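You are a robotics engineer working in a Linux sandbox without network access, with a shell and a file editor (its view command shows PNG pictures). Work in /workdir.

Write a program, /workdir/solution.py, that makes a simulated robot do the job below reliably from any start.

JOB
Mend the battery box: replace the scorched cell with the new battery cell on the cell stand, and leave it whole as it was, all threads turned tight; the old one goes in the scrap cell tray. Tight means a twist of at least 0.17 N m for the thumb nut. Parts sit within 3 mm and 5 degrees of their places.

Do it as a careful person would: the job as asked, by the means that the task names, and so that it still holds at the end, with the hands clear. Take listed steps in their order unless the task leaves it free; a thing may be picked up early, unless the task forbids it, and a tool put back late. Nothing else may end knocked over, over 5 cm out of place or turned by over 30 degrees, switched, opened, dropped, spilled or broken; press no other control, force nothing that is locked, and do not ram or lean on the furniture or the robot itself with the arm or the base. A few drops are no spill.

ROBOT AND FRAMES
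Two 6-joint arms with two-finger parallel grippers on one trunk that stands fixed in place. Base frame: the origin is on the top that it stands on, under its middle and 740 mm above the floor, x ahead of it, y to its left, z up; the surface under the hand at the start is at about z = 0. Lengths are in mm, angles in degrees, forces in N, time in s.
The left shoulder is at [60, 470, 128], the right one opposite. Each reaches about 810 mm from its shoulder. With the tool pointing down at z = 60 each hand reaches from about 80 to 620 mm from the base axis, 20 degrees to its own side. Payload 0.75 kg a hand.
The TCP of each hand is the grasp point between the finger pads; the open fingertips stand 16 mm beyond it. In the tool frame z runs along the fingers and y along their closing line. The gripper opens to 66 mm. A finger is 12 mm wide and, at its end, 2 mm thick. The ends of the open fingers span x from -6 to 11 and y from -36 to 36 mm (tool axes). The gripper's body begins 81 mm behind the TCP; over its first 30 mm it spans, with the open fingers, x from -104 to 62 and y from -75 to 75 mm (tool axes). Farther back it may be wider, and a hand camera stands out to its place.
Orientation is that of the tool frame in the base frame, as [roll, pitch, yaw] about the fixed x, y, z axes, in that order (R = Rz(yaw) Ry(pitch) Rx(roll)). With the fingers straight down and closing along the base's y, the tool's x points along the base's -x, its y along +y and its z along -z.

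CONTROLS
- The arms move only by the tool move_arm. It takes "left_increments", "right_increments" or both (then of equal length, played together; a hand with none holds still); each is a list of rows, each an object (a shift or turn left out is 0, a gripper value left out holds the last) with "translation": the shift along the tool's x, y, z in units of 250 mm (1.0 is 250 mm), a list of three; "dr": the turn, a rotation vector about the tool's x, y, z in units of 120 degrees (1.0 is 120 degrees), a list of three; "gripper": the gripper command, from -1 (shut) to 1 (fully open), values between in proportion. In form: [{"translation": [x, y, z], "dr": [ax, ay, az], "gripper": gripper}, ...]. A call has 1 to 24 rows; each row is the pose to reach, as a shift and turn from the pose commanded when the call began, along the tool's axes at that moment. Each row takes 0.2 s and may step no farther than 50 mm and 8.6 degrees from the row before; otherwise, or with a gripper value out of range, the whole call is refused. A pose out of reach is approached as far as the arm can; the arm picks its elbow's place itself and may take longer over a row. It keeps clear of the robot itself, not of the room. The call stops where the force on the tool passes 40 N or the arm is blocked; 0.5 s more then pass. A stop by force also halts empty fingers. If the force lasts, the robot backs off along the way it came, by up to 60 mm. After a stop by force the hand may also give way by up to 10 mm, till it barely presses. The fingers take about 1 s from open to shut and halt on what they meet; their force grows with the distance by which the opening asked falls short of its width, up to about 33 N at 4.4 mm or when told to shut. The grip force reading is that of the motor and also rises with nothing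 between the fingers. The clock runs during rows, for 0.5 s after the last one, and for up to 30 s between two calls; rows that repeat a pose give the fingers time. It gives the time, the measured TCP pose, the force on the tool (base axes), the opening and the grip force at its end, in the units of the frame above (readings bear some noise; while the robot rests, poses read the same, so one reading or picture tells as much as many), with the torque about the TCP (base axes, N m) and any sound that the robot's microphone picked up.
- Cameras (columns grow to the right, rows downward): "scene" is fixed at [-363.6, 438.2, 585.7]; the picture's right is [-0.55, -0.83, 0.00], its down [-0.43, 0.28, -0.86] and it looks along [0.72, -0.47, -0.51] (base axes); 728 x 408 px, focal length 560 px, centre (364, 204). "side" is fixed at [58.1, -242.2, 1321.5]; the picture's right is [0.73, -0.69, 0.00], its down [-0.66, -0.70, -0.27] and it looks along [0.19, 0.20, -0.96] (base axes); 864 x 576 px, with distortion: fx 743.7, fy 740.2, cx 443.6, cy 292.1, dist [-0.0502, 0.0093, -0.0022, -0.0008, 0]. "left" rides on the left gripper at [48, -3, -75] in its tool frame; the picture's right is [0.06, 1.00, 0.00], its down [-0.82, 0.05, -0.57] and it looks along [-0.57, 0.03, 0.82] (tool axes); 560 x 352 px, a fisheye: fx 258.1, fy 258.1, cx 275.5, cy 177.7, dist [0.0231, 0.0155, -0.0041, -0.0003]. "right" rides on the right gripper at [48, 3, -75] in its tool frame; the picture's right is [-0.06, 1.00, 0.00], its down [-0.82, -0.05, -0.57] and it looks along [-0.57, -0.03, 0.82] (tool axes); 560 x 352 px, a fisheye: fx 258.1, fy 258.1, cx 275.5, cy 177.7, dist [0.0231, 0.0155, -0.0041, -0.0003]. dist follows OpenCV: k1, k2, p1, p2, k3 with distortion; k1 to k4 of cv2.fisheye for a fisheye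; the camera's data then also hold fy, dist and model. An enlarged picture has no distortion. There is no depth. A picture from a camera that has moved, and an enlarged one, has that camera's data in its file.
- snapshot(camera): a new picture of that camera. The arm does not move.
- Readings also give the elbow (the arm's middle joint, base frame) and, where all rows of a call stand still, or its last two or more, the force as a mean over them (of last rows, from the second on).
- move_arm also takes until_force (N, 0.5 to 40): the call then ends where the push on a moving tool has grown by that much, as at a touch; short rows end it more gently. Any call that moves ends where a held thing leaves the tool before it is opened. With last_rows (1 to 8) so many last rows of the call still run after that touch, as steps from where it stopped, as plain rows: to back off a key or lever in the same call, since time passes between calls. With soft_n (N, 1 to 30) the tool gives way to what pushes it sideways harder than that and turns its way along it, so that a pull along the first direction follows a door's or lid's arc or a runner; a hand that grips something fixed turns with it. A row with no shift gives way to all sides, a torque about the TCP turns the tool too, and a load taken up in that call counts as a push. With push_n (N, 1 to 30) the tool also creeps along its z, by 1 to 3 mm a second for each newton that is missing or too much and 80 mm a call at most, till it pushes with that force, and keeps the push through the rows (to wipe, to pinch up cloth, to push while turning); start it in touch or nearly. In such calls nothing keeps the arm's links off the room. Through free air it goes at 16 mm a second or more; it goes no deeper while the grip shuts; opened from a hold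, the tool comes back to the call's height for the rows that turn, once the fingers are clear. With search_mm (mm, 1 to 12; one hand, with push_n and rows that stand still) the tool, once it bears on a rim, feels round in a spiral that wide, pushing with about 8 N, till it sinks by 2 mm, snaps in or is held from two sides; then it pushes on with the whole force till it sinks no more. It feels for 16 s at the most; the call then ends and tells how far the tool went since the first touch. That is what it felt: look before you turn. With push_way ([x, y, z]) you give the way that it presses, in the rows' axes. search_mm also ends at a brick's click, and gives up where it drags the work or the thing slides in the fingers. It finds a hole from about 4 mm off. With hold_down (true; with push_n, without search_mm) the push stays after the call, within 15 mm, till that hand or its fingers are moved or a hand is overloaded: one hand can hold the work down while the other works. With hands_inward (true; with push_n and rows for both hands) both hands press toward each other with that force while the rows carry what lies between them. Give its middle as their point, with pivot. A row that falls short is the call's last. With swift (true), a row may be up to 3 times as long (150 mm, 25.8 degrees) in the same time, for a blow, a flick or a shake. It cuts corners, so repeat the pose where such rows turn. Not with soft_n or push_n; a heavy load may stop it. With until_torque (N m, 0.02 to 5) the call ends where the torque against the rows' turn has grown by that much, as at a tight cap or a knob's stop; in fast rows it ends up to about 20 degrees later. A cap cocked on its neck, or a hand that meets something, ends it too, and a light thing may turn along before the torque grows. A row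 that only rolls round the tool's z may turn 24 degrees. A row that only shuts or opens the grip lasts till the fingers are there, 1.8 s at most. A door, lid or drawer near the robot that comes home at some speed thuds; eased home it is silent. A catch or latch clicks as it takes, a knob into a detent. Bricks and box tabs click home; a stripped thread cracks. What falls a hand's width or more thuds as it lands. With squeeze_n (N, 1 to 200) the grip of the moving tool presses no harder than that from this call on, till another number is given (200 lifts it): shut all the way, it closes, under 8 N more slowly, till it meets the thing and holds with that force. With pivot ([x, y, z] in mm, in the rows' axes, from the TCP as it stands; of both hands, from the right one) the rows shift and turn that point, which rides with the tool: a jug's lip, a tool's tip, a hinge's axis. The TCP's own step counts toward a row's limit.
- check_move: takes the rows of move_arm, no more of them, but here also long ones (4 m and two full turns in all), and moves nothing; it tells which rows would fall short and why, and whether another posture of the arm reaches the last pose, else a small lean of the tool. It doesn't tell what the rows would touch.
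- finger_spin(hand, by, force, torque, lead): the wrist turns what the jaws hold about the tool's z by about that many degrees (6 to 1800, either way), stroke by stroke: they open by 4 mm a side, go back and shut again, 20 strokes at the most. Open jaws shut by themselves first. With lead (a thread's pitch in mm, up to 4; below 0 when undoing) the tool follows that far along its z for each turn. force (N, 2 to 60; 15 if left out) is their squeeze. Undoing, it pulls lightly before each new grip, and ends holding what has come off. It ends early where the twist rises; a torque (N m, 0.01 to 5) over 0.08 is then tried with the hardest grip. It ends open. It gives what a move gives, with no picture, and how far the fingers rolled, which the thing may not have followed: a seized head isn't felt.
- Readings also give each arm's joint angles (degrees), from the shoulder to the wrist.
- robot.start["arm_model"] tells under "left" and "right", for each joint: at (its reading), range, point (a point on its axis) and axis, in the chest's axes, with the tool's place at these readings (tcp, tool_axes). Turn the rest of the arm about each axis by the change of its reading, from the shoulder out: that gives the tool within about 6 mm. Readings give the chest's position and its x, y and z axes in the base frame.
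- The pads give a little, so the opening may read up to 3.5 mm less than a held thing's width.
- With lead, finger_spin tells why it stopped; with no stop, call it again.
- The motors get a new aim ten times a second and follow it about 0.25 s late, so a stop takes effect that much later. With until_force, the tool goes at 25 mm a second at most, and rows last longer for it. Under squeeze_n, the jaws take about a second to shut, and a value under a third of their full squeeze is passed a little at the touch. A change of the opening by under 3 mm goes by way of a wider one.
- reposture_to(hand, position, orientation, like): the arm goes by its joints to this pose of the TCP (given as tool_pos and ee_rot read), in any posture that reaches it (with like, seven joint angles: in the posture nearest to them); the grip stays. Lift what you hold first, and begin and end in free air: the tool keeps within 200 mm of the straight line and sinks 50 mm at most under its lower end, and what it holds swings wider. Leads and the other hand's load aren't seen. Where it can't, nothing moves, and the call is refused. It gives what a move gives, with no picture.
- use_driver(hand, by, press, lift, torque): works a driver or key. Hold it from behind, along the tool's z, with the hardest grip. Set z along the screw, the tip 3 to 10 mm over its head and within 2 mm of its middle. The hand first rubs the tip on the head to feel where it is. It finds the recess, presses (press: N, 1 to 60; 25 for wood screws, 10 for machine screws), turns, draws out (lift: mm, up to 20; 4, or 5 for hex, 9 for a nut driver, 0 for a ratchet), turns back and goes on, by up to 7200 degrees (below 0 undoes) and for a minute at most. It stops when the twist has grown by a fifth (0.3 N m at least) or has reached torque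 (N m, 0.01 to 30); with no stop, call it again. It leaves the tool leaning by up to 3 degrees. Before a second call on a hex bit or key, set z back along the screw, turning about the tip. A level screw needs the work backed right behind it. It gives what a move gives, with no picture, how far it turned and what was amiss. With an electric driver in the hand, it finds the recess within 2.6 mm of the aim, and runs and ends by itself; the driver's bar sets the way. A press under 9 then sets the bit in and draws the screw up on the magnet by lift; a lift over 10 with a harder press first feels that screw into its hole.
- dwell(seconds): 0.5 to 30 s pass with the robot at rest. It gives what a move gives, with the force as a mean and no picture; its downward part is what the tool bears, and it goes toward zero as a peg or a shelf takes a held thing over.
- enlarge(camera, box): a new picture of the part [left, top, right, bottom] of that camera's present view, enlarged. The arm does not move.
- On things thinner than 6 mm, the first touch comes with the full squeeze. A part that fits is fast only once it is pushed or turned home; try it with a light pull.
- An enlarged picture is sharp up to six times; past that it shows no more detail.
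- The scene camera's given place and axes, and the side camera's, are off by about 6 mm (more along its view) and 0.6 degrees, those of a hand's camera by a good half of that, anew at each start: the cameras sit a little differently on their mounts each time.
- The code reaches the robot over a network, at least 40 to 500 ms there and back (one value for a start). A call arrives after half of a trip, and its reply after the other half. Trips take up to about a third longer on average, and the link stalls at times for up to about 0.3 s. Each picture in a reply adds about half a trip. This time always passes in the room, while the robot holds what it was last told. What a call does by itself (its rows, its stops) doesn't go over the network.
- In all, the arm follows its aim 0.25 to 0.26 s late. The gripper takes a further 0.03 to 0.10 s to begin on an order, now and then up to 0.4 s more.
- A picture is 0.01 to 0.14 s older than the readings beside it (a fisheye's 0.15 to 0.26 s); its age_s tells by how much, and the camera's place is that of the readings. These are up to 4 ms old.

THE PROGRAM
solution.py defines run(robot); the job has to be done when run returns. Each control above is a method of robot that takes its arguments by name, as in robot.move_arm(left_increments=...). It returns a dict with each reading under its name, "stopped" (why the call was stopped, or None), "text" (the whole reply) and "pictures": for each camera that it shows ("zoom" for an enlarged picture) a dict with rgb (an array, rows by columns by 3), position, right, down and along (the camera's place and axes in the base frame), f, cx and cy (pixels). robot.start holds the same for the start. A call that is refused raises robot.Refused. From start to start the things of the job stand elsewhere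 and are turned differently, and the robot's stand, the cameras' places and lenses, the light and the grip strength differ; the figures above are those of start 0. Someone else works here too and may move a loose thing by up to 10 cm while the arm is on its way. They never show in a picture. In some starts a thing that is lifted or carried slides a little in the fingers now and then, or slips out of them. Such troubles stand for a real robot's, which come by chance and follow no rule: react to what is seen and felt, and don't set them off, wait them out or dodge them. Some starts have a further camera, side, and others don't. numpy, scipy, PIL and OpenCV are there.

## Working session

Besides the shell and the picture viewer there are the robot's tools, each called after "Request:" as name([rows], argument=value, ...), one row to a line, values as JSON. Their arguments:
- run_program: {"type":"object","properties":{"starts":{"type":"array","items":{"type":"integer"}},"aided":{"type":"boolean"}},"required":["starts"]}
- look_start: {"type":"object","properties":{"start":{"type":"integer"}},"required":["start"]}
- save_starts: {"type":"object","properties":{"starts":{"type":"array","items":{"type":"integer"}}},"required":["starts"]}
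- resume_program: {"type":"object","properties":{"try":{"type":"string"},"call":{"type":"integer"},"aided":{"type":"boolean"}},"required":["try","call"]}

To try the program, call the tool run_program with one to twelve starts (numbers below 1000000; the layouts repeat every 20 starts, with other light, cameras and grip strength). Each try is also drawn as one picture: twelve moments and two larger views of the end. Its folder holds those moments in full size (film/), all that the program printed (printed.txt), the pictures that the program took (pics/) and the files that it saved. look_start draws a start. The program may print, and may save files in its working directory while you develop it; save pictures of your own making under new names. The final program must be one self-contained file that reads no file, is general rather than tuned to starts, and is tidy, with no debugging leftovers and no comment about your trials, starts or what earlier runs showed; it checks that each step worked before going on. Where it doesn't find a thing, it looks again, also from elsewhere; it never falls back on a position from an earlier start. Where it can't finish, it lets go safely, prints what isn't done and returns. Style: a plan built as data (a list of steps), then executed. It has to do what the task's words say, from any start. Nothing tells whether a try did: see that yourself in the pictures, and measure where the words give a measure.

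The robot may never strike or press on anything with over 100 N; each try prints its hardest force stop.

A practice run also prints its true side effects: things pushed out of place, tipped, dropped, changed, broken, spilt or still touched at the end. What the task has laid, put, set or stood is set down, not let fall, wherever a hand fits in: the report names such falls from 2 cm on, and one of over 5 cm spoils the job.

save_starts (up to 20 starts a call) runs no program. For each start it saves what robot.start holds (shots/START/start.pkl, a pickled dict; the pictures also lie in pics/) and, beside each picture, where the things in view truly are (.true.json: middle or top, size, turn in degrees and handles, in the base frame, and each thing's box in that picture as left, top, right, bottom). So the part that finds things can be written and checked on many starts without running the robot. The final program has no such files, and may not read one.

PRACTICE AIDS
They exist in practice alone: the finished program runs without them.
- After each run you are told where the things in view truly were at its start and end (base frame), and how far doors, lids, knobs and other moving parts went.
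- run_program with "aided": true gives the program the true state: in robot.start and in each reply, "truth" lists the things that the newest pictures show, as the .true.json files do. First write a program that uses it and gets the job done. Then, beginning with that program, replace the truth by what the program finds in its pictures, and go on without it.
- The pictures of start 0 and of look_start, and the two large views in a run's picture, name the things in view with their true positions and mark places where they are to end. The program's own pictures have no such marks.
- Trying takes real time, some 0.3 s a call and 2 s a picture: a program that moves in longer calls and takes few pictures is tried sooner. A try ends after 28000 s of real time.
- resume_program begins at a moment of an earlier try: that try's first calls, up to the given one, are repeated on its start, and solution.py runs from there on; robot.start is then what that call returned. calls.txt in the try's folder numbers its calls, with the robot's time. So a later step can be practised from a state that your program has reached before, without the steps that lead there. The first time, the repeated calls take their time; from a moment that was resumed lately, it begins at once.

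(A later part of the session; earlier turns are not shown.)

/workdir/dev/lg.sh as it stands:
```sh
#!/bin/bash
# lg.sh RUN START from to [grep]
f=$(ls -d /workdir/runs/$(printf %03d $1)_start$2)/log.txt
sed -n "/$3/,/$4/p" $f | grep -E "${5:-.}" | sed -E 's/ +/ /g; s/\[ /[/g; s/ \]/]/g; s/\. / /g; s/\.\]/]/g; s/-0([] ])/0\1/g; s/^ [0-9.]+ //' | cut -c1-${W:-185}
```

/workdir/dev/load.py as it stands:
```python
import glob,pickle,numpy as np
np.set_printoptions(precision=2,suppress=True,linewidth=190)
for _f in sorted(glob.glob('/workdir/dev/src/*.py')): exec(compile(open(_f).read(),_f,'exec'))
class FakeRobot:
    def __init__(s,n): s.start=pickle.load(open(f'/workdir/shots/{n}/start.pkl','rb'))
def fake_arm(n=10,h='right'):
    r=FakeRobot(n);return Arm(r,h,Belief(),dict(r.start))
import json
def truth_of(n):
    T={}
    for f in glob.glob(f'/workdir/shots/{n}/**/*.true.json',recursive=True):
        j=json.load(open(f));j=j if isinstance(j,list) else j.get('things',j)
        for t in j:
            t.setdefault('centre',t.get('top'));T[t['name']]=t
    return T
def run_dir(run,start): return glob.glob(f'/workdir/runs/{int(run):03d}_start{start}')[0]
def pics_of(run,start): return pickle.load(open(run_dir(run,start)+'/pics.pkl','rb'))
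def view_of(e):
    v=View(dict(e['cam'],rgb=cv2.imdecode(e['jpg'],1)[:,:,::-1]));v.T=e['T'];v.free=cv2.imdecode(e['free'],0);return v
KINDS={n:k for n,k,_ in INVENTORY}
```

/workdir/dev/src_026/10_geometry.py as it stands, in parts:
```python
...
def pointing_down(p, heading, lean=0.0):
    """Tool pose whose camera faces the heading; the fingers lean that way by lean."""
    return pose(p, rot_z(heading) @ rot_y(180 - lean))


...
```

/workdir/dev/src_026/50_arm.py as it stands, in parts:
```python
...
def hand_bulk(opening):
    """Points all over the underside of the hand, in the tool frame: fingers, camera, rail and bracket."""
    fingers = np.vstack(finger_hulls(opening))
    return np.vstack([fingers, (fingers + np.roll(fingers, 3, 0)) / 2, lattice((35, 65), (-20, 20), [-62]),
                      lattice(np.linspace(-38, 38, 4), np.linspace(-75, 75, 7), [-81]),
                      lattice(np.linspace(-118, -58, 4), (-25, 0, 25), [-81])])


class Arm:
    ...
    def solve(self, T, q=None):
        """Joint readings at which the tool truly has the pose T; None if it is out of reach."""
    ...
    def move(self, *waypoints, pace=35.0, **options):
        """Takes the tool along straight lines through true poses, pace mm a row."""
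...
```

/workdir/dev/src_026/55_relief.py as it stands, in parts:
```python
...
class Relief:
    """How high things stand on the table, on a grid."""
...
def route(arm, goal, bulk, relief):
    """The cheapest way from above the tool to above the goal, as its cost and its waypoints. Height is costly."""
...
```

Request:
run_program(starts=[200,201,203,204,209,211,218,219], aided=true)

```text
start 200: the program ran to its end; ended at 577 s after 343 calls; force stops 0; side effects: none; picture: runs/026_start200/film.png
truly, at the start (base frame, mm): battery cell middle [142.0, -82.0, 33.0], turned 170.0 degrees; battery hood middle [310.0, -40.0, 63.0], turned -90.0 degrees; thumb nut middle [310.0, 26.0, 109.0], turned -90.0 degrees; thumb nut middle [310.0, -106.0, 109.0], turned -90.0 degrees; scrap cell tray top [290.0, 290.0, 3.0], turned -90.0 degrees; cell carrier middle [310.0, -40.0, 60.0], turned -90.0 degrees; battery box leaflet middle [546.0, -71.0, 133.0], turned -71.0 degrees; cell stand middle [250.0, -280.0, 9.0], turned -90.0 degrees; scrap cell tray middle [290.0, 290.0, 15.0], turned -90.0 degrees; steel weight middle [35.0, 160.0, 10.0], turned -92.0 degrees
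truly, at the end (base frame, mm): battery cell middle [281.0, 108.0, 9.0], turned 13.0 degrees; battery hood middle [310.0, -41.0, 63.0], turned -90.0 degrees; thumb nut middle [310.0, 25.0, 109.0], turned -90.0 degrees; thumb nut middle [220.0, -149.0, 8.0], turned -88.0 degrees; scrap cell tray top [290.0, 290.0, 3.0], turned -90.0 degrees; scrap cell tray middle [290.0, 290.0, 15.0], turned -90.0 degrees; cell carrier middle [310.0, -41.0, 60.0], turned -90.0 degrees; cell stand middle [250.0, -280.0, 9.0], turned -90.0 degrees; steel weight middle [35.0, 160.0, 10.0], turned -92.0 degrees; battery box leaflet middle [546.0, -71.0, 133.0], turned -71.0 degrees
_neat new cell: row 1 steps farther than a row can; nothing moved
_neat new cell: row 1 steps farther than a row can; nothing moved
_neat new cell: row 1 steps farther than a row can; nothing moved
lay: row 1 steps farther than a row can; nothing moved
lay: row 1 steps farther than a row can; nothing moved
lay: row 1 steps farther than a row can; nothing moved
take_off left nut: row 1 steps farther than a row can; nothing moved
take_off left nut: row 1 steps farther than a row can; nothing moved
take_off left nut: row 1 steps farther than a row can; nothing moved
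_neat left nut: row 1 steps farther than a row can; nothing moved
_neat left nut: row 1 steps farther than a row can; nothing moved
_neat left nut: row 1 steps farther than a row can; nothing moved
_perch hood: row 1 steps farther than a row can; nothing moved
_perch hood: row 1 steps farther than a row can; nothing moved
_perch hood: row 1 steps farther than a row can; nothing moved
take_off hood: row 1 steps farther than a row can; nothing moved
take_off hood: row 1 steps farther than a row can; nothing moved
take_off hood: row 1 steps farther than a row can; nothing moved
_neat hood: row 1 steps farther than a row can; nothing moved
_neat hood: row 1 steps farther than a row can; nothing moved
_neat hood: row 1 steps farther than a row can; nothing moved
_perch board: row 1 steps farther than a row can; nothing moved
_perch board: row 1 steps farther than a row can; nothing moved
_perch board: row 1 steps farther than a row can; nothing moved
take_off board: row 1 steps farther than a row can; nothing moved
take_off board: row 1 steps farther than a row can; nothing moved
take_off board: row 1 steps farther than a row can; nothing moved
_neat board: row 1 steps farther than a row can; nothing moved
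_neat board: row 1 steps farther than a row can; nothing moved
_neat board: row 1 steps farther than a row can; nothing moved
take_off bar: row 1 steps farther than a row can; nothing moved
take_off bar: row 1 steps farther than a row can; nothing moved
take_off bar: row 1 steps farther than a row can; nothing moved
_neat bar: row 1 steps farther than a row can; nothing moved
_neat bar: row 1 steps farther than a row can; nothing moved
_neat bar: row 1 steps farther than a row can; nothing moved
Done: the cell is replaced, the box closed and both nuts are tight.
t 576.5 calls 307 pics 66

start 201: the program ran to its end; ended at 1297 s after 737 calls; force stops 1, the hardest at 44 N; side effects: none; picture: runs/026_start201/film.png
truly, at the start (base frame, mm): battery cell middle [180.0, -131.0, 33.0], turned -143.0 degrees; battery hood middle [260.0, -40.0, 63.0], turned -90.0 degrees; thumb nut middle [260.0, 26.0, 109.0], turned -90.0 degrees; thumb nut middle [260.0, -106.0, 109.0], turned -90.0 degrees; scrap cell tray top [240.0, 290.0, 3.0], turned -90.0 degrees; battery box leaflet middle [496.0, 84.0, 133.0], turned -86.0 degrees; cell carrier middle [260.0, -40.0, 60.0], turned -90.0 degrees; scrap cell tray middle [240.0, 290.0, 15.0], turned -90.0 degrees; cell stand middle [200.0, -280.0, 9.0], turned -90.0 degrees; steel weight middle [-15.0, 160.0, 10.0], turned -92.0 degrees
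truly, at the end (base frame, mm): battery cell middle [260.0, 6.0, 45.0], turned -90.0 degrees; battery cell middle [260.0, -17.0, 45.0], turned -90.0 degrees; battery cell middle [260.0, -40.0, 45.0], turned -90.0 degrees; battery cell middle [202.0, 118.0, 9.0], turned -178.0 degrees; battery cell middle [260.0, -86.0, 45.0], turned -90.0 degrees; cell spacer middle [260.0, -41.0, 74.0], turned -90.0 degrees; contact bar middle [265.0, -257.0, 4.0], turned -90.0 degrees; protection board middle [322.0, -118.0, 5.0], turned -90.0 degrees; battery hood middle [115.0, -197.0, 39.0], turned -90.0 degrees; thumb nut middle [245.0, 131.0, 8.0], turned -159.0 degrees; thumb nut middle [175.0, -147.0, 8.0], turned -86.0 degrees; scorched cell middle [260.0, -63.0, 45.0], turned -90.0 degrees; scrap cell tray top [240.0, 290.0, 3.0], turned -90.0 degrees; cell stand middle [200.0, -280.0, 9.0], turned -90.0 degrees; cell carrier middle [260.0, -40.0, 60.0], turned -90.0 degrees; scrap cell tray middle [240.0, 290.0, 15.0], turned -90.0 degrees
_neat new cell: row 6 steps farther than a row can; nothing moved
_neat new cell: row 1 steps farther than a row can; nothing moved
_neat new cell: row 1 steps farther than a row can; nothing moved
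lay: row 1 steps farther than a row can; nothing moved
lay: row 1 steps farther than a row can; nothing moved
lay: row 1 steps farther than a row can; nothing moved
take_off left nut: row 1 steps farther than a row can; nothing moved
take_off left nut: row 1 steps farther than a row can; nothing moved
take_off left nut: row 1 steps farther than a row can; nothing moved
_neat left nut: row 1 steps farther than a row can; nothing moved
take_off board: the left hand does not reach [322.  47. 265.]
_neat board: the right hand does not reach [354. -97. 265.]
_neat board: the board is not seen where it should be
_neat board: stopped in row 1 (right hand): the force on the tool passed its limit at 44 N (the readings are from after the stop); the commanded pose is now the measured one
Done: the cell is replaced, the box closed and both nuts are tight.
t 1296.7 calls 727 pics 135

start 203: the program ran to its end; ended at 225 s after 165 calls; force stops 0; side effects: bb cell is still touched; picture: runs/026_start203/film.png
truly, at the start (base frame, mm): battery cell middle [268.0, -173.0, 33.0], turned 84.0 degrees; battery hood middle [210.0, -40.0, 63.0], turned -90.0 degrees; thumb nut middle [210.0, 26.0, 109.0], turned -90.0 degrees; thumb nut middle [210.0, -106.0, 109.0], turned -90.0 degrees; scrap cell tray top [190.0, 290.0, 3.0], turned -90.0 degrees; battery box leaflet middle [447.0, 42.0, 133.0], turned -73.0 degrees; cell carrier middle [210.0, -40.0, 60.0], turned -90.0 degrees; scrap cell tray middle [190.0, 290.0, 15.0], turned -90.0 degrees; cell stand middle [150.0, -280.0, 9.0], turned -90.0 degrees
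truly, at the end (base frame, mm): battery cell middle [143.0, -169.0, 54.0], turned 109.0 degrees; battery hood middle [210.0, -40.0, 63.0], turned -90.0 degrees; thumb nut middle [210.0, 26.0, 109.0], turned -90.0 degrees; thumb nut middle [210.0, -106.0, 109.0], turned -90.0 degrees; scrap cell tray top [190.0, 290.0, 3.0], turned -90.0 degrees; cell stand middle [150.0, -280.0, 9.0], turned -90.0 degrees; cell carrier middle [210.0, -40.0, 60.0], turned -90.0 degrees; scrap cell tray middle [190.0, 290.0, 15.0], turned -90.0 degrees; battery box leaflet middle [447.0, 42.0, 133.0], turned -73.0 degrees; steel weight middle [-65.0, 160.0, 10.0], turned -92.0 degrees
_lay new cell: row 1 steps farther than a row can; nothing moved
.index(k)+1];M=k.frame@inv(lie.frame)
                    ~~~~~~^^^^^^^^^^^^^^^^^^^
IndexError: list index out of range

t 225.2 calls 164 pics 49

start 204: the program ran to its end; ended at 1015 s after 651 calls; force stops 0; side effects: none; picture: runs/026_start204/film.png
truly, at the start (base frame, mm): battery cell middle [227.0, -236.0, 33.0], turned -121.0 degrees; battery hood middle [160.0, -90.0, 63.0], turned -90.0 degrees; thumb nut middle [160.0, -24.0, 109.0], turned -90.0 degrees; thumb nut middle [160.0, -156.0, 109.0], turned -90.0 degrees; scrap cell tray top [140.0, 240.0, 3.0], turned -90.0 degrees; battery box leaflet middle [382.0, -170.0, 133.0], turned -91.0 degrees; cell carrier middle [160.0, -90.0, 60.0], turned -90.0 degrees; cell stand middle [100.0, -330.0, 9.0], turned -90.0 degrees; scrap cell tray middle [140.0, 240.0, 15.0], turned -90.0 degrees
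truly, at the end (base frame, mm): battery cell middle [80.0, -170.0, 33.0], turned 94.0 degrees; protection board middle [161.0, -89.0, 93.0], turned -90.0 degrees; battery hood middle [162.0, -86.0, 74.0], turned -90.0 degrees; thumb nut middle [-1.0, -170.0, 8.0], turned 53.0 degrees; thumb nut middle [208.0, -268.0, 8.0], turned -24.0 degrees; scrap cell tray top [140.0, 240.0, 3.0], turned -90.0 degrees; cell carrier middle [160.0, -89.0, 60.0], turned -90.0 degrees; battery box leaflet middle [382.0, -170.0, 133.0], turned -91.0 degrees; cell stand middle [100.0, -330.0, 9.0], turned -90.0 degrees; scrap cell tray middle [140.0, 240.0, 15.0], turned -90.0 degrees; steel weight middle [-115.0, 110.0, 10.0], turned -92.0 degrees
_lay left nut: row 1 steps farther than a row can; nothing moved
_lay left nut: row 1 steps farther than a row can; nothing moved
_lay left nut: row 1 steps farther than a row can; nothing moved
_lay left nut: row 1 steps farther than a row can; nothing moved
_lay left nut: row 1 steps farther than a row can; nothing moved
_lay left nut: row 1 steps farther than a row can; nothing moved
take_off hood: the hood is not seen where it should be
take_off hood: the hood is not seen where it should be
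take_off hood: the hood is not seen where it should be
_neat hood: the hood is not seen where it should be
_neat hood: the hood is not seen where it should be
_neat hood: the hood is not seen where it should be
_perch board: the board is not seen where it should be
_perch board: the board is not seen where it should be
_perch board: the board is not seen where it should be
take_off board: the board is not seen where it should be
take_off board: the board is not seen where it should be
take_off board: the board is not seen where it should be
_neat board: the board is not seen where it should be
_neat board: the board is not seen where it should be
_neat board: the board is not seen where it should be
take_off bar: the bar is not seen where it should be
take_off bar: the bar is not seen where it should be
take_off bar: the bar is not seen where it should be
_neat bar: the bar is not seen where it should be
_neat bar: the bar is not seen where it should be
_neat bar: the bar is not seen where it should be
Done: the cell is replaced, the box closed and both nuts are tight.
t 1015.0 calls 645 pics 131

start 209: the program ran to its end; ended at 5192 s after 1813 calls; force stops 0; side effects: none; picture: runs/026_start209/film.png
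truly, at the start (base frame, mm): battery cell middle [335.0, -53.0, 33.0], turned 150.0 degrees; battery hood middle [210.0, -90.0, 63.0], turned -90.0 degrees; thumb nut middle [210.0, -24.0, 109.0], turned -90.0 degrees; thumb nut middle [210.0, -156.0, 109.0], turned -90.0 degrees; scrap cell tray top [190.0, 240.0, 3.0], turned -90.0 degrees; battery box leaflet middle [506.0, -58.0, 133.0], turned -96.0 degrees; cell carrier middle [210.0, -90.0, 60.0], turned -90.0 degrees; cell stand middle [150.0, -330.0, 9.0], turned -90.0 degrees; scrap cell tray middle [190.0, 240.0, 15.0], turned -90.0 degrees
truly, at the end (base frame, mm): battery cell middle [210.0, -45.0, 45.0], turned -90.0 degrees; battery cell middle [210.0, -91.0, 45.0], turned -90.0 degrees; battery cell middle [135.0, -186.0, 33.0], turned 91.0 degrees; battery cell middle [211.0, -137.0, 45.0], turned -90.0 degrees; cell spacer middle [210.0, -91.0, 74.0], turned -90.0 degrees; contact bar middle [-17.0, -185.0, 4.0], turned -89.0 degrees; protection board middle [132.0, -91.0, 5.0], turned -110.0 degrees; battery hood middle [308.0, -338.0, 39.0], turned -90.0 degrees; thumb nut middle [316.0, -97.0, 8.0], turned -45.0 degrees; thumb nut middle [237.0, -248.0, 8.0], turned 71.0 degrees; scorched cell middle [211.0, -114.0, 45.0], turned -90.0 degrees; scrap cell tray top [190.0, 240.0, 3.0], turned -90.0 degrees; cell stand middle [150.0, -330.0, 9.0], turned -90.0 degrees; cell carrier middle [211.0, -91.0, 60.0], turned -90.0 degrees; steel weight middle [-65.0, 110.0, 10.0], turned -92.0 degrees; scrap cell tray middle [190.0, 240.0, 15.0], turned -90.0 degrees
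take_off board: the board is nowhere to be seen
take_off board: the board is nowhere to be seen
take_off board: the board is nowhere to be seen
_neat board: the board is nowhere to be seen
_neat board: the board is nowhere to be seen
_neat board: the board is nowhere to be seen
Done: the cell is replaced, the box closed and both nuts are tight.
t 5191.1 calls 1813 pics 419

start 211: the program ran to its end; ended at 355 s after 269 calls; force stops 0; side effects: none; picture: runs/026_start211/film.png
truly, at the start (base frame, mm): battery cell middle [78.0, -137.0, 33.0], turned -86.0 degrees; battery hood middle [210.0, -90.0, 63.0], turned -90.0 degrees; thumb nut middle [210.0, -24.0, 109.0], turned -90.0 degrees; thumb nut middle [210.0, -156.0, 109.0], turned -90.0 degrees; scrap cell tray top [190.0, 240.0, 3.0], turned -90.0 degrees; battery box leaflet middle [395.0, -146.0, 133.0], turned -85.0 degrees; cell carrier middle [210.0, -90.0, 60.0], turned -90.0 degrees; scrap cell tray middle [190.0, 240.0, 15.0], turned -90.0 degrees; cell stand middle [150.0, -330.0, 9.0], turned -90.0 degrees; steel weight middle [-65.0, 110.0, 10.0], turned -92.0 degrees
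truly, at the end (base frame, mm): battery cell middle [92.0, -87.0, 9.0], turned 44.0 degrees; battery hood middle [210.0, -90.0, 63.0], turned -90.0 degrees; thumb nut middle [210.0, -24.0, 109.0], turned -90.0 degrees; thumb nut middle [210.0, -156.0, 109.0], turned -90.0 degrees; scrap cell tray top [190.0, 240.0, 3.0], turned -90.0 degrees; cell carrier middle [210.0, -90.0, 60.0], turned -90.0 degrees; cell stand middle [150.0, -330.0, 9.0], turned -90.0 degrees; battery box leaflet middle [395.0, -146.0, 133.0], turned -85.0 degrees; steel weight middle [-65.0, 110.0, 10.0], turned -92.0 degrees; scrap cell tray middle [190.0, 240.0, 15.0], turned -90.0 degrees
_neat new cell: the new cell is not seen where it should be
_neat new cell: the right hand does not reach [ 82. -90. 284.]
_neat new cell: row 1 steps farther than a row can; nothing moved
take_off left nut: row 1 steps farther than a row can; nothing moved
take_off left nut: row 1 steps farther than a row can; nothing moved
take_off left nut: row 1 steps farther than a row can; nothing moved
_neat left nut: row 1 steps farther than a row can; nothing moved
_neat left nut: row 1 steps farther than a row can; nothing moved
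_neat left nut: row 1 steps farther than a row can; nothing moved
take_off right nut: row 1 steps farther than a row can; nothing moved
take_off right nut: row 1 steps farther than a row can; nothing moved
take_off right nut: row 1 steps farther than a row can; nothing moved
_perch hood: row 1 steps farther than a row can; nothing moved
_perch hood: row 1 steps farther than a row can; nothing moved
_perch hood: row 1 steps farther than a row can; nothing moved
take_off hood: row 1 steps farther than a row can; nothing moved
take_off hood: row 1 steps farther than a row can; nothing moved
take_off hood: row 1 steps farther than a row can; nothing moved
_neat hood: row 1 steps farther than a row can; nothing moved
_neat hood: row 1 steps farther than a row can; nothing moved
_neat hood: row 1 steps farther than a row can; nothing moved
_perch board: row 1 steps farther than a row can; nothing moved
_perch board: row 1 steps farther than a row can; nothing moved
_perch board: row 1 steps farther than a row can; nothing moved
take_off board: row 1 steps farther than a row can; nothing moved
take_off board: row 1 steps farther than a row can; nothing moved
take_off board: row 1 steps farther than a row can; nothing moved
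_neat board: row 1 steps farther than a row can; nothing moved
_neat board: row 1 steps farther than a row can; nothing moved
_neat board: row 1 steps farther than a row can; nothing moved
take_off bar: row 1 steps farther than a row can; nothing moved
take_off bar: row 1 steps farther than a row can; nothing moved
take_off bar: row 1 steps farther than a row can; nothing moved
_neat bar: row 1 steps farther than a row can; nothing moved
_neat bar: row 1 steps farther than a row can; nothing moved
_neat bar: row 1 steps farther than a row can; nothing moved
Done: the cell is replaced, the box closed and both nuts are tight.
t 354.5 calls 235 pics 58

start 218: the program ran to its end; ended at 5356 s after 2051 calls; force stops 1, the hardest at 42 N; side effects: none; picture: runs/026_start218/film.png
truly, at the start (base frame, mm): battery cell middle [180.0, -148.0, 33.0], turned 8.0 degrees; battery hood middle [210.0, 10.0, 63.0], turned -90.0 degrees; thumb nut middle [210.0, 76.0, 109.0], turned -90.0 degrees; thumb nut middle [210.0, -56.0, 109.0], turned -90.0 degrees; scrap cell tray top [309.0, 50.0, 3.0], turned -94.0 degrees; battery box leaflet middle [501.0, 65.0, 133.0], turned -85.0 degrees; scrap cell tray middle [309.0, 50.0, 15.0], turned -94.0 degrees; cell carrier middle [210.0, 10.0, 60.0], turned -90.0 degrees; cell stand middle [150.0, -230.0, 9.0], turned -90.0 degrees
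truly, at the end (base frame, mm): battery cell middle [211.0, 56.0, 45.0], turned -90.0 degrees; battery cell middle [211.0, 33.0, 45.0], turned -90.0 degrees; battery cell middle [211.0, 10.0, 45.0], turned -90.0 degrees; battery cell middle [187.0, 155.0, 33.0], turned -18.0 degrees; battery cell middle [211.0, -36.0, 45.0], turned -90.0 degrees; cell spacer middle [211.0, 10.0, 74.0], turned -90.0 degrees; contact bar middle [306.0, -143.0, 4.0], turned -90.0 degrees; protection board middle [246.0, 19.0, 41.0], turned -69.0 degrees; battery hood middle [75.0, -204.0, 39.0], turned -90.0 degrees; thumb nut middle [106.0, 116.0, 8.0], turned -76.0 degrees; thumb nut middle [245.0, -143.0, 8.0], turned 74.0 degrees; scorched cell middle [211.0, -13.0, 45.0], turned -90.0 degrees; scrap cell tray top [309.0, 50.0, 3.0], turned -94.0 degrees; cell carrier middle [211.0, 10.0, 60.0], turned -90.0 degrees; cell stand middle [150.0, -230.0, 9.0], turned -90.0 degrees; scrap cell tray middle [309.0, 50.0, 15.0], turned -94.0 degrees
_neat left nut: the left nut is not seen where it should be
take_off board: the board is nowhere to be seen
take_off board: the board is nowhere to be seen
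take_off board: the board is nowhere to be seen
_neat board: the board is nowhere to be seen
_neat board: stopped in row 5 (right hand): the force on the tool passed its limit at 42 N (the readings are from after the stop); the commanded pose is now the measured one
_neat board: the board is nowhere to be seen
Done: the cell is replaced, the box closed and both nuts are tight.
t 5355.8 calls 2051 pics 468

start 219: the program ran to its end; ended at 5763 s after 2066 calls; force stops 0; side effects: none; picture: runs/026_start219/film.png
truly, at the start (base frame, mm): battery cell middle [180.0, -323.0, 33.0], turned 27.0 degrees; battery hood middle [310.0, -90.0, 63.0], turned -90.0 degrees; thumb nut middle [310.0, -24.0, 109.0], turned -90.0 degrees; thumb nut middle [310.0, -156.0, 109.0], turned -90.0 degrees; scrap cell tray top [290.0, 240.0, 3.0], turned -90.0 degrees; cell carrier middle [310.0, -90.0, 60.0], turned -90.0 degrees; battery box leaflet middle [590.0, 22.0, 133.0], turned -82.0 degrees; cell stand middle [250.0, -330.0, 9.0], turned -90.0 degrees; scrap cell tray middle [290.0, 240.0, 15.0], turned -90.0 degrees; steel weight middle [35.0, 110.0, 10.0], turned -92.0 degrees
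truly, at the end (base frame, mm): battery cell middle [309.0, -44.0, 45.0], turned -90.0 degrees; battery cell middle [310.0, -67.0, 45.0], turned -90.0 degrees; battery cell middle [310.0, -90.0, 45.0], turned -90.0 degrees; battery cell middle [315.0, 119.0, 33.0], turned 91.0 degrees; battery cell middle [310.0, -137.0, 45.0], turned -90.0 degrees; cell spacer middle [309.0, -91.0, 74.0], turned -90.0 degrees; contact bar middle [392.0, -230.0, 4.0], turned -90.0 degrees; protection board middle [175.0, -97.0, 12.0], turned -63.0 degrees; battery hood middle [161.0, -199.0, 39.0], turned -90.0 degrees; thumb nut middle [254.0, 61.0, 8.0], turned 134.0 degrees; thumb nut middle [221.0, -200.0, 8.0], turned -84.0 degrees; scorched cell middle [310.0, -113.0, 45.0], turned -90.0 degrees; scrap cell tray top [290.0, 240.0, 3.0], turned -90.0 degrees; cell carrier middle [310.0, -90.0, 60.0], turned -90.0 degrees; cell stand middle [250.0, -330.0, 9.0], turned -90.0 degrees; battery box leaflet middle [590.0, 22.0, 133.0], turned -82.0 degrees
take_off hood: the hood is not seen where it should be
take_off board: the board is nowhere to be seen
take_off board: the board is nowhere to be seen
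take_off board: the board is nowhere to be seen
_neat board: the board is nowhere to be seen
_neat board: the board is nowhere to be seen
_neat board: the board is nowhere to be seen
Done: the cell is replaced, the box closed and both nuts are tight.
t 5762.3 calls 2066 pics 452
```

```bash
cd /workdir/dev; for s in 200 201 203 204 211; do echo "== $s"; f=../runs/026_start$s; grep -n -i -m1 "refus" $f/calls.txt | cut -c1-200; done; head -3 ../runs/026_start203/calls.txt | cut -c1-200; tail -22 ../runs/026_start203/log.txt | head -14 | cut -c1-200; W=170 ./lg.sh 26 200 "_lay new" "take_off left" | head -70
```

```text
== 200
== 201
== 203
== 204
== 211
1 1.6 s move_arm
2 3.1 s move_arm
3 7.0 s move_arm
 225.2 c164   mv r [ 138.9 -173.4   47.9] h150 err [12.5  6.1 20.6] F-0.4 o16.8  
 225.2 c164 Traceback (most recent call last):
  File "solution.py", line 1832, in run
    try: _run(_Robot(robot))
         ~~~~^^^^^^^^^^^^^^^
  File "solution.py", line 1740, in run
    if not attempt(bench, *step):
           ~~~~~~~^^^^^^^^^^^^^^
  File "solution.py", line 1866, in attempt
    if not _at2(b,*a):
           ~~~~^^^^^^
  File "solution.py", line 1825, in attempt
    _B['b']=b;_STATES[title]=_state(b);_log('==',title,'cpu %.0f'%time.process_time());r=_at(b,title,*a);_save()
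                                                                                         ~~~^^^^^^^^^^^^
c147 == _lay new cell cpu 27
c148 mv r [269.2 -451.7 312] h5 err [-1.7 -2.6 -0.3] F-4.2 o37.8 top 312 
c150 mv l [205.1 -143.5 95.4] h-50 err [4.8 2.9 -8.2] F3.2 o38.2 top 293 
c151 mv l [205.1 -143.5 93.5] h-50 err [-1.2 -0.6 -3.1] F-3.4 o38.2 
c153 p48 l new cell table ok 0.76/0.80 n346 [-2 1.1 0.5 0.8 0.1 0.6] at [210.2 -148.1 0] tilt 0.0 TRUE [231 -148 33] tilt 0 yaw 160.0 d [-1.6 1.1 -0.5]
c154 mv l [204.9 -141.8 73.5] h-50 err [0.9 -1.4 2.8] F2.6 o38.2 
c155 mv l [204.9 -141.8 57.5] h-50 err [-1 -0.9 -0.6] F1.3 o38.2 
c156 mv l [204.9 -141.8 51.5] h-50 err [0.5 0.3 -0.7] F2.2 o38.2 
c157 mv l [204.9 -141.8 47] h-50 err [-0.7 -0.8 -0.3] F3.4 o38.2 
c165 p49 l new cell table ok 0.89 n301 [-0.4 0.4 -0.5 -0.1 -0.3 0.2] at [210.6 -148.1 0] tilt 0.0 TRUE [231 -148 33] tilt 0 yaw 160.0 d [-1.1 1.1 -0.5]
c167 mv l [203.6 -142.7 63.5] h-51 err [-0.2 1.3 -3.8] F-6.3 o16.9 
c167 > set_down left
c170 mv l [110.4 195.3 47.6] h150 err [1.5 -2 4.8] F-1.6 o16.9 top 75 
c172 p50 l new cell hand ok 0.85 n238 [-0.2 -0.3 0.6 -0.3 0 -0.7] at [121.9 187.5 35.2] tilt 1.6 in [1.1 0.1 20.6] TRUE [139 187 44] tilt 92 yaw 63.0 d [2 1.9 0.2]
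c173 mv l [110.2 195.5 39.3] h150 err [1.4 1.3 -3.5] F2.5 o16.9 
c174 mv l [110.2 195.5 32.3] h150 err [0.6 -0.5 0.4] F3.4 o16.9 
c175 mv l [110.2 195.5 26.3] h150 err [-0.3 -1.1 -0.1] F3.5 o16.9 
c175 > press left
c176 mv l [110.2 195.5 21.8] h150 err [-0.1 -0.7 0.3] F4.2 o16.9 T
c177 mv l [110.2 195.5 19.3] h150 err [-0.4 -1.2 0] F4.3 o16.9 T
c178 mv l [110.2 195.5 16.8] h150 err [-0.1 -1.5 1.2] F6.9 o16.9 T
c179 mv l [110.2 195.5 14.3] h150 err [0.5 -2.7 3.6] F14.6 o16.9 T
c179 > let_go left
c182 mv l [111.1 192.3 52] h150 err [0.1 0.5 2.2] F-6.0 o37.8 
c184 p51 l new cell table ok 0.84 n310 [-0.6 -0.2 1.1 0.1 0.2 -0.3] at [120.7 186.9 0] tilt 0.0 TRUE [137 186 9] tilt 90 yaw 60.0 d [3 2.1 0]
c184 == _lose new cell cpu 38
c184 == _neat new cell cpu 38
c184 > find new cell
c185 mv l [111.4 192.7 135.4] h150 err [-1 1.2 -1.3] F-5.4 o37.8 
c187 mv l [110.2 235.8 200] h-78 err [1.5 -1.1 1.5] F3.0 o65.9 top 200 
c189 > find_in new cell
c189 search p52 [(0.57, [105.0, 195.0], 0, 0), (0.56, [129.0, 183.0], 0, 0), (0.34, [149.0, 171.0], 0, 0)]
c189 search p52 [(1.0, [125.0, 183.0], -128, 0), (0.93, [117.0, 187.0], 68, 0), (0.77, [145.0, 175.0], -120, 0)]
c189 > identify new cell
c190 mv l [114.7 215.4 171.9] h-78 err [0.3 -0.1 -2.9] F3.9 o65.9 
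c191 mv l [114.7 215.4 120.5] h-78 err [-0.3 -1.2 -0.1] F3.5 o65.9 
c193 search p53 [(0.57, [105.0, 194.0], 0, 0), (0.52, [125.0, 186.0], 0, 0), (0.41, [145.0, 170.0], 0, 0)]
c193 search p53 [(1.0, [125.0, 182.0], -128, 0), (0.92, [121.0, 182.0], 60, 0), (0.77, [105.0, 202.0], 52, 0)]
c195 p54 l new cell table ok 0.83 n430 [0 -0.2 0.9 0.1 0.1 0.2] at [120.2 187 0] tilt 0.0 TRUE [137 186 9] tilt 90 yaw 60.0 d [2.5 2.2 0]
c195 > pick_up new cell
c195 > straddle left new cell
c197 mv l [128.3 182.3 71.9] h150 err [0.1 0.7 2.1] F-1.1 o37.8 top 115 
c199 p55 l new cell table ok 0.88 n304 [-0.1 -0.8 1.5 -0.1 0.2 -0.1] at [120.6 186.9 0] tilt 0.0 TRUE [137 186 9] tilt 90 yaw 60.0 d [2.8 2 0]
c200 mv l [111 192.4 50.1] h150 err [0.4 -0.1 -1.5] F4.0 o37.8 
c201 mv l [111 192.4 31.1] h150 err [0.6 -0.8 -0.8] F4.0 o37.8 
c202 mv l [111 192.4 25.1] h150 err [-0.1 0.1 0] F3.4 o37.8 
c203 mv l [111 192.4 20.6] h150 err [-0.1 0.4 -0.2] F4.2 o37.8 
c209 p56 l new cell table ok 0.85 n301 [0.5 0.1 0.3 0.1 0.1 0.1] at [120.9 187.1 0] tilt 0.0 TRUE [137 186 9] tilt 90 yaw 60.0 d [3.1 2.2 0]
c209 > take_hold left new cell
c211 mv l [109.6 192.4 36.7] h149 err [0.6 0.4 1.2] F-6.6 o16.9 
c213 p57 l new cell hand ok 0.82 n247 [-0.3 -0.1 0.2 0.2 0.6 0] at [148.6 169.6 30.6] tilt 90.1 in [35 0 29] TRUE [137 185 31] tilt 90 yaw 60.0 d [2.9 2.4 -0.4]
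c213 > set_down left
c215 mv l [273.4 133.8 74.8] h-30 err [-33.5 4.2 -3.1] F1.4 o16.9 top 76 
c217 p58 l new cell hand ok 0.91 n247 [-0.4 2.7 -1.1 2.1 0.6 0] at [237.7 141.5 24.7] tilt 14.2 in [35 0.3 31.1] TRUE [259 133 57] tilt 15 yaw 152.0 d [1.8 2.7 -0.8]
c217 mv l [273.3 133.9 68.1] h-30 err [-33.8 4.2 3.2] F-0.2 o16.9 
c217 > set_down left
c217 mv l [273.3 133.9 76.1] h-30 err [-33.8 4.2 -4.8] F-0.2 o16.9 top 76 
c217 > set_down left
c217 mv l [273.3 133.9 76.1] h-30 err [-33.8 4.2 -4.8] F-0.2 o16.9 top 76 
c217 == lay cpu 43
c217 > set_down left
c217 mv l [273.3 133.9 76.1] h-30 err [-33.8 4.2 -4.8] F-0.2 o16.9 top 76 
c217 > set_down left
c217 mv l [273.3 133.9 76.1] h-30 err [-33.8 4.2 -4.8] F-0.2 o16.9 top 76 
c217 > set_down left
c217 mv l [273.3 133.9 76.1] h-30 err [-33.8 4.2 -4.8] F-0.2 o16.9 top 76 
c217 == open cpu 44
c219 == take_off left nut cpu 44
```

```bash
cd /workdir/dev; python3 - <<'E'
from load import *
r=FakeRobot(10)
for j in r.start['arm_model']['left']['joints'] if 'joints' in r.start['arm_model']['left'] else r.start['arm_model']['left'].items(): print(j)
for h,p,hd,l in (('left',(273,134,75),-30,60),('right',(139,-173,48),150,-30),('left',(205,-143,95),-50,60)):
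    a=fake_arm(10,h);print(a.solve(pointing_down(p,hd,l)))
E
ls ../runs/026_start200; sed -n 212,220p ../runs/026_start200/calls.txt; tail -40 ../runs/026_start203/log.txt | head -19 | cut -c1-170; grep -n "err \[.*[1-9][0-9]\.[0-9].*\] F" ../runs/026_start{201,204,211,209,218,219}/log.txt | awk -F'start' '{print $2}' | awk -F: '!s[$1]++ || s[$1]<5' | cut -c1-150; cat ../runs/025*/printed.txt | cut -c1-300 | head -20
```

```text
('at', [52.82, 22.42, 0.0, 56.39, 0.08, 102.48, 52.46])
('range', [[-175.0, 175.0], [-104.0, 70.0], [0.0, 0.0], [2.0, 178.0], [-175.0, 175.0], [-105.0, 126.0], [-175.0, 175.0]])
('point', [[60.0, 470.0, -48.0], [60.0, 470.0, 0.0], [60.0, 470.0, 0.0], [162.4, 335.0, 254.6], [281.0, 178.7, 293.5], [340.3, 100.5, 312.9], [338.7, 102.3, 208.1]])
('axis', [[0.0, 0.0, -1.0], [0.7968, 0.6043, 0.0], [0.0, 0.0, 0.0], [0.7968, 0.6043, 0.0], [-0.5928, 0.7816, -0.1941], [0.7969, 0.6041, -0.0013], [0.0147, -0.0172, 0.9997]])
('slides', [False, False, False, False, False, False, False])
('tcp', [337.4, 103.9, 113.2])
('tool_axes', [[-0.9999, 0.0057, 0.014], [0.0059, 0.9998, 0.0171], [-0.0139, 0.0172, -0.9998]])
[  75.82    5.08  140.2  -108.78   41.    141.48]
[ 91.26  10.8  118.57 -27.13  69.59 -44.84]
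[ 85.99  34.53  84.63 -79.41  31.18  97.63]
calls.txt
film
film.png
log.txt
pics
pics.pkl
printed.txt
solution.py
states.pkl
212 361.4 s dwell
213 361.7 s enlarge
214 368.2 s move_arm
215 370.8 s move_arm
216 372.1 s dwell
217 372.4 s enlarge
218 377.3 s move_arm
219 378.7 s move_arm
220 381.1 s move_arm
 190.1 c138     mv r [ 161.2 -166.9   63.4] h70 err [ 0.1 -0.6 -0.3] F2.0 o16.8  T
 190.8 c139     mv r [ 161.2 -166.9   60.9] h70 err [ 0.2 -0.3  1. ] F9.8 o16.8  T
 190.8 c139   > let_go right
 194.7 c142     mv r [ 160.8 -167.6  103. ] h70 err [-0.2 -1.1  0.5] F-5.2 o37.8  
 195.8 c144   p46 r new cell table ok 0.98 n422 [ 0.3 -0.3  0.4 -0.1 -0.   0. ] at [ 160.4 -170.4    0. ] tilt 0.0  TRUE [ 148. -172.   33.] tilt 0 yaw 82.0 d [-0.4  0.4 
 195.8 c144 == _lay new cell cpu 26
 200.4 c145 mv r [ 155.2 -176.6   95.4] h50 err [ 2.   0.8 -0.3] F4.9 o37.8 top 102 
 201.2 c146 mv r [ 155.2 -176.6   93.5] h50 err [ 0.6 -0.6 -0.2] F5.0 o37.8  
 202.2 c148 p47 r new cell table ok 0.70/0.72 n344 [ 0.7 -0.6 -1.   0.1 -0.4  0.2] at [ 159.8 -170.5   -0. ] tilt 0.0  TRUE [ 148. -172.   33.] tilt 0 yaw 82.0 d [-0.9  0
 204.9 c149 mv r [ 154.6 -176.7   73.5] h50 err [-0.3  0.1  0.4] F3.7 o37.8  
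 206.7 c150 mv r [ 154.6 -176.7   57.5] h50 err [0.3 0.9 1.3] F3.6 o37.8  
 207.9 c151 mv r [ 154.6 -176.7   51.5] h50 err [ 0.5  0.1 -0.3] F4.0 o37.8  
 208.8 c152 mv r [ 154.6 -176.7   47. ] h50 err [-0.6  0.1 -0.1] F4.6 o37.8  
 214.1 c159 p48 r new cell table ok 0.74/0.81 n305 [-0.3  1.8 -0.4  0.  -0.2 -0.1] at [ 160.  -169.2   -0. ] tilt 0.0  TRUE [ 148. -172.   33.] tilt 0 yaw 82.0 d [-0.8  1
 218.0 c161 mv r [ 154.6 -176.3   65.4] h50 err [-1.   0.1  2. ] F-7.0 o16.8  
 218.0 c161 > set_down right
 221.0 c162   mv r [ 153.6 -176.2   75.2] h51 err [ 1.3 -0.9  0.6] F-6.9 o16.8  
 225.2 c164   mv r [ 138.9 -173.4   49.7] h150 err [12.5  6.1 18.8] F-0.4 o16.8 top 77 
 225.2 c164   mv r [ 138.9 -173.4   47.9] h150 err [12.5  6.1 20.6] F-0.4 o16.8  
201/log.txt:136: 236.5 c148 mv l [ 185.4 -154.1   95.4] h-50 err [  3.4   2.4 -11.7] F2.8 o37.9 top 294 
201/log.txt:189: 358.6 c216   mv l [242.9 144.1  73.5] h-30 err [-36.1   6.4   0.5] F-2.8 o16.8 top 75 
201/log.txt:191: 358.6 c216   mv l [242.9 144.1  73.5] h-30 err [-36.1   6.4   0.5] F-2.8 o16.8 top 75 
201/log.txt:193: 358.6 c216   mv l [242.9 144.1  73.5] h-30 err [-36.1   6.4   0.5] F-2.8 o16.8 top 75 
204/log.txt:289: 518.5 c327 mv l [  -2.3 -164.4   97.6] h-70 err [85.8 66.  41.3] F-0.2 o44.0 top 289 
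204/log.txt:290: 518.5 c327 mv l [  -2.3 -164.4   70.2] h-70 err [85.8 66.  68.6] F-0.2 o44.0  
204/log.txt:291: 518.5 c327 mv l [ 83.5 -98.3 154.9] h-55 err [  0.    0.  -16.1] F-0.2 o44.0  
204/log.txt:292: 520.4 c328 mv l [ 83.5 -98.3 154.9] h-55 err [ -0.1  -0.7 -15.3] F-0.6 o44.0  
211/log.txt:191: 296.3 c203     mv r [ 81.9 -90.2 283.8] h134 err [ -9.4 -23.3 -38. ] F-6.2 o65.7 top 284 
211/log.txt:197: 321.0 c209     mv l [ 81.9 -90.2  71.9] h134 err [ 1.9 -7.6 91.6] F2.3 o38.0  
211/log.txt:199: 322.1 c211     mv l [ 67.2 -73.7  50.1] h134 err [ 17.3 -25.  113. ] F1.5 o38.0  
211/log.txt:205: 324.7 c213     mv l [ 85.5 -98.1 285.9] h135 err [   0.     0.  -123.2] F0.9 o50.2  
209/log.txt:977:2007.8 c892       mv r [ -87.8 -180.2  233. ] h117 err [  3.5  -0.3 -11.7] F-4.5 o65.8 top 279 
218/log.txt:529: 998.0 c598     mv r [ 30.2 149.6 113. ] h90 err [  8.6  -2.  -13.3] F-1.5 o60.2 top 285 
218/log.txt:767:1427.8 c793       mv r [ -92.6 -178.2  223. ] h118 err [  2.2  -1.6 -12.4] F-4.3 o65.9 top 277 
218/log.txt:1476:2752.5 c1205      mv r [ -83.6 -186.9  223. ] h117 err [  1.4  -4.1 -11.4] F-4.5 o65.9 top 277 
218/log.txt:1835:3495.1 c1419      mv r [ -89.3 -182.1  223. ] h117 err [  2.3  -1.8 -11.5] F-4.2 o65.9 top 277 
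219/log.txt:1764:3783.0 c1432      mv l [357.8 192.1 214. ] h-43 err [ -0.8  -0.6 -11.8] F-3.2 o65.7 top 311 
219/log.txt:2438:5223.6 c1847      mv l [374.2 142.  214. ] h-46 err [ -2.   -1.1 -13.4] F-3.9 o65.7 top 311 
Done: the cell is replaced, the box closed and both nuts are tight.
t 13.9 calls 31 pics 2
```

```bash
cd /workdir/dev
python3 - <<'E'
from load import *
for h,A,B in (('left',((109.6,192.4,40),149,-30),((273,134,75),-30,60)),('right',((153.6,-176,75),51,60),((139,-173,48),150,-30))):
    a=fake_arm(10,h);a.q=a.solve(pointing_down(*A));a.held=True
    _,way=route(a,pointing_down(*B),hand_bulk(17),Relief(np.zeros(Relief.SIZE)))
    a.follow=lambda path,**k:print(np.array(path)[::2].round())
    a.move(*way[1:],pace=17)
E
sed -n 283,296p ../runs/026_start204/log.txt | cut -c1-160;  sed -n 178,207p ../runs/026_start211/log.txt | cut -c1-160
cat > ../solution.py <<'E'
def run(robot):
    print(robot.start["text"][:900]); print([k for k in robot.start])
E
```

```text
 495.0 c318     mv r [   0.  -170.1   20.7] h130 err [-0.2 -0.4  1.2] F8.8 o22.2  T
 495.0 c318   > let_go right
 498.9 c321     mv r [  -0.1 -170.7   53.2] h130 err [ 0.7 -2.   0.6] F-6.0 o44.0  
 499.9 c323   p68 r left nut table ok 0.89 n228 [ 0.2  0.1  0.8  0.1 -0.1  0. ] at [  -0.1 -170.4    0. ] tilt 0.0  TRUE [  -1. -172.    8.] tilt 0 yaw 55.0 d [
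 499.9 c323 == _lay left nut cpu 63
 510.4 c325 mv r [ 269.2 -451.7  312. ] h5 err [ 1.6 -2.5 -7. ] F-6.3 o44.0 top 312 
 518.5 c327 mv l [  -2.3 -164.4   97.6] h-70 err [85.8 66.  41.3] F-0.2 o44.0 top 289 
 518.5 c327 mv l [  -2.3 -164.4   70.2] h-70 err [85.8 66.  68.6] F-0.2 o44.0  
 518.5 c327 mv l [ 83.5 -98.3 154.9] h-55 err [  0.    0.  -16.1] F-0.2 o44.0  
 520.4 c328 mv l [ 83.5 -98.3 154.9] h-55 err [ -0.1  -0.7 -15.3] F-0.6 o44.0  
 521.2 c329 mv l [  -2.3 -164.4   99.4] h-70 err [86.4 66.  40.4] F-2.1 o44.0 top 185 
 521.2 c329 mv l [  -2.3 -164.4   70.2] h-70 err [86.4 66.  69.6] F-2.1 o44.0  
 521.2 c329 == lay cpu 65
 521.2 c329 == open cpu 65
 280.2 c194   mv r [  99.9 -171.5  128.7] h150 err [-0.3 -1.7 -0.4] F-5.1 o38.0  
 284.0 c195   mv r [  85.6 -216.8  200. ] h84 err [-0.1 -0.7  1.8] F3.3 o65.7 top 200 
 285.1 c197   > find_in new cell
 285.1 c197     search p54 [(0.69, [91.0, -95.0], 0, 0), (0.47, [71.0, -87.0], 0, 0), (0.42, [63.0, -67.0], 0, 0)]
 285.1 c197     search p54 [(1.0, [75.0, -79.0], 45, 0), (0.93, [83.0, -87.0], -135, 0), (0.7, [63.0, -59.0], 38, 0)]
 285.1 c197     > identify new cell
 288.4 c198       mv r [  74.3 -111.8  120.5] h88 err [-0.6 -2.  -4.6] F-2.4 o65.7 top 170 
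 289.5 c200       search p55 [(0.74, [91.0, -102.0], 0, 0), (0.57, [63.0, -74.0], 0, 0), (0.33, [71.0, -94.0], 0, 0)]
 289.5 c200       search p55 [(1.0, [75.0, -82.0], 38, 0), (0.93, [75.0, -86.0], -142, 0), (0.77, [91.0, -106.0], -150, 0)]
 293.2 c202       p56 r new cell table ok 0.85 n342 [-0.1  0.2  1.1  0.2 -0.1 -0.2] at [ 75.4 -83.5   0. ] tilt 0.0  TRUE [ 92. -87.   9.] tilt 90 yaw 44.0 d [ 
 293.2 c202 > pick_up new cell
 293.2 c202   > straddle right new cell
 296.3 c203     mv r [  73.5 -113.   247.3] h88 err [-1.  -0.5 -1.5] F-6.2 o65.7  
 296.3 c203     mv r [ 81.9 -90.2 283.8] h134 err [ -9.4 -23.3 -38. ] F-6.2 o65.7 top 284 
 296.3 c203     TROUBLE the right hand does not reach [ 82. -90. 284.]
 296.3 c203 > pick_up new cell
 296.3 c203   > straddle left new cell
 304.7 c205     mv r [ 269.2 -451.7  312. ] h5 err [-2.6 -3.7 -3.6] F-4.3 o65.7 top 312 
 319.0 c208     mv l [ 81.9 -90.2 283.8] h134 err [ 2.2 -5.8 -6.6] F5.7 o38.0 top 284 
 321.0 c209     mv l [ 81.9 -90.2  71.9] h134 err [ 1.9 -7.6 91.6] F2.3 o38.0  
 322.1 c211     p57 l new cell table ok 0.88 n308 [ 1.4  2.7  3.4 -0.1 -0.  -0.1] at [ 74.8 -81.7   0. ] tilt 0.0  TRUE [ 92. -87.   9.] tilt 90 yaw 44.0 d [-0.
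 322.1 c211     mv l [ 67.2 -73.7  50.1] h134 err [ 17.3 -25.  113. ] F1.5 o38.0  
 322.1 c211 == lay cpu 40
 322.1 c211 == open cpu 40
 324.7 c213 == take_off left nut cpu 40
 324.7 c213 > unscrew right left nut
 324.7 c213   > straddle right left nut
 324.7 c213     mv l [ 85.5 -98.1 285.9] h135 err [   0.     0.  -123.2] F0.9 o50.2  
 324.7 c213 > unscrew right left nut
 324.7 c213   > straddle right left nutTraceback (most recent call last):
  File "<stdin>", line 6, in <module>
  File "/workdir/dev/src/50_arm.py", line 182, in move
    raise Trouble(f"the {self.name} hand does not reach {np.round(goal[:3, 3])}")
load.Trouble: the left hand does not reach [243. 138.  46.]
```

Request:
resume_program(try="026_start203", call=164)

```text
start 203: the program ran to its end; ended at 225 s after 0 calls; force stops 0; side effects: bb cell is still touched; picture: runs/027_start203/film.png
truly, at the start (base frame, mm): battery cell middle [268.0, -173.0, 33.0], turned 84.0 degrees; battery hood middle [210.0, -40.0, 63.0], turned -90.0 degrees; thumb nut middle [210.0, 26.0, 109.0], turned -90.0 degrees; thumb nut middle [210.0, -106.0, 109.0], turned -90.0 degrees; scrap cell tray top [190.0, 290.0, 3.0], turned -90.0 degrees; battery box leaflet middle [447.0, 42.0, 133.0], turned -73.0 degrees; cell carrier middle [210.0, -40.0, 60.0], turned -90.0 degrees; scrap cell tray middle [190.0, 290.0, 15.0], turned -90.0 degrees; cell stand middle [150.0, -280.0, 9.0], turned -90.0 degrees
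truly, at the end (base frame, mm): battery cell middle [143.0, -169.0, 54.0], turned 109.0 degrees; battery hood middle [210.0, -40.0, 63.0], turned -90.0 degrees; thumb nut middle [210.0, 26.0, 109.0], turned -90.0 degrees; thumb nut middle [210.0, -106.0, 109.0], turned -90.0 degrees; scrap cell tray top [190.0, 290.0, 3.0], turned -90.0 degrees; cell stand middle [150.0, -280.0, 9.0], turned -90.0 degrees; cell carrier middle [210.0, -40.0, 60.0], turned -90.0 degrees; scrap cell tray middle [190.0, 290.0, 15.0], turned -90.0 degrees; battery box leaflet middle [447.0, 42.0, 133.0], turned -73.0 degrees; steel weight middle [-65.0, 160.0, 10.0], turned -92.0 degrees
t: 225.2
left_tool_pos: [256.6, 455.3, 310.1]
left_ee_rot: [178.0, -2.0, -179.3]
left_wrist_force: [-0.3, -0.8, -0.8]
left_moment: [0.02, 0.04, 0.0]
left_grip_width: 65.9
left_finger_force: 0.1
left_joint angles: [6.1, -26.8, 0.0, 100.0, -1.9, 109.1, 6.1]
left_elbow: [-21.9, 478.9, 423.0]
right_tool_pos: [136.2, -168.8, 68.3]
right_ee_rot: [-163.1, 22.2, -90.2]
right_wrist_force: [0.5, -6.7, -1.3]
right_moment: [0.13, 0.03, -0.01]
right_grip_width: 16.8
right_finger_force: 32.8
right_joint angles: [85.5, -11.9, 0.0, 140.8, -30.3, 31.4, 22.4]
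right_elbow: [60.0, -472.9, 433.9]
right joints allow a turn about the tool's z of: [150.0, -190.0]
chest position: [0.1, 0.1, 127.9]
chest axes: [[1.0, 0.0, 0.0], [0.0, 1.0, 0.0], [0.0, 0.0, 1.0]]
['stopped', 'text', 't', 'left_tool_pos', 'left_ee_rot', 'left_wrist_force', 'left_moment', 'left_grip_width', 'left_finger_force', 'left_joint angles', 'left_elbow', 'right_tool_pos', 'right_ee_rot', 'right_wrist_force', 'right_moment', 'right_grip_width', 'right_finger_force', 'right_joint angles', 'right_elbow', "right joints allow a turn about the tool's z of", 'chest position', 'chest axes', 'pictures', 'arm_model']
```

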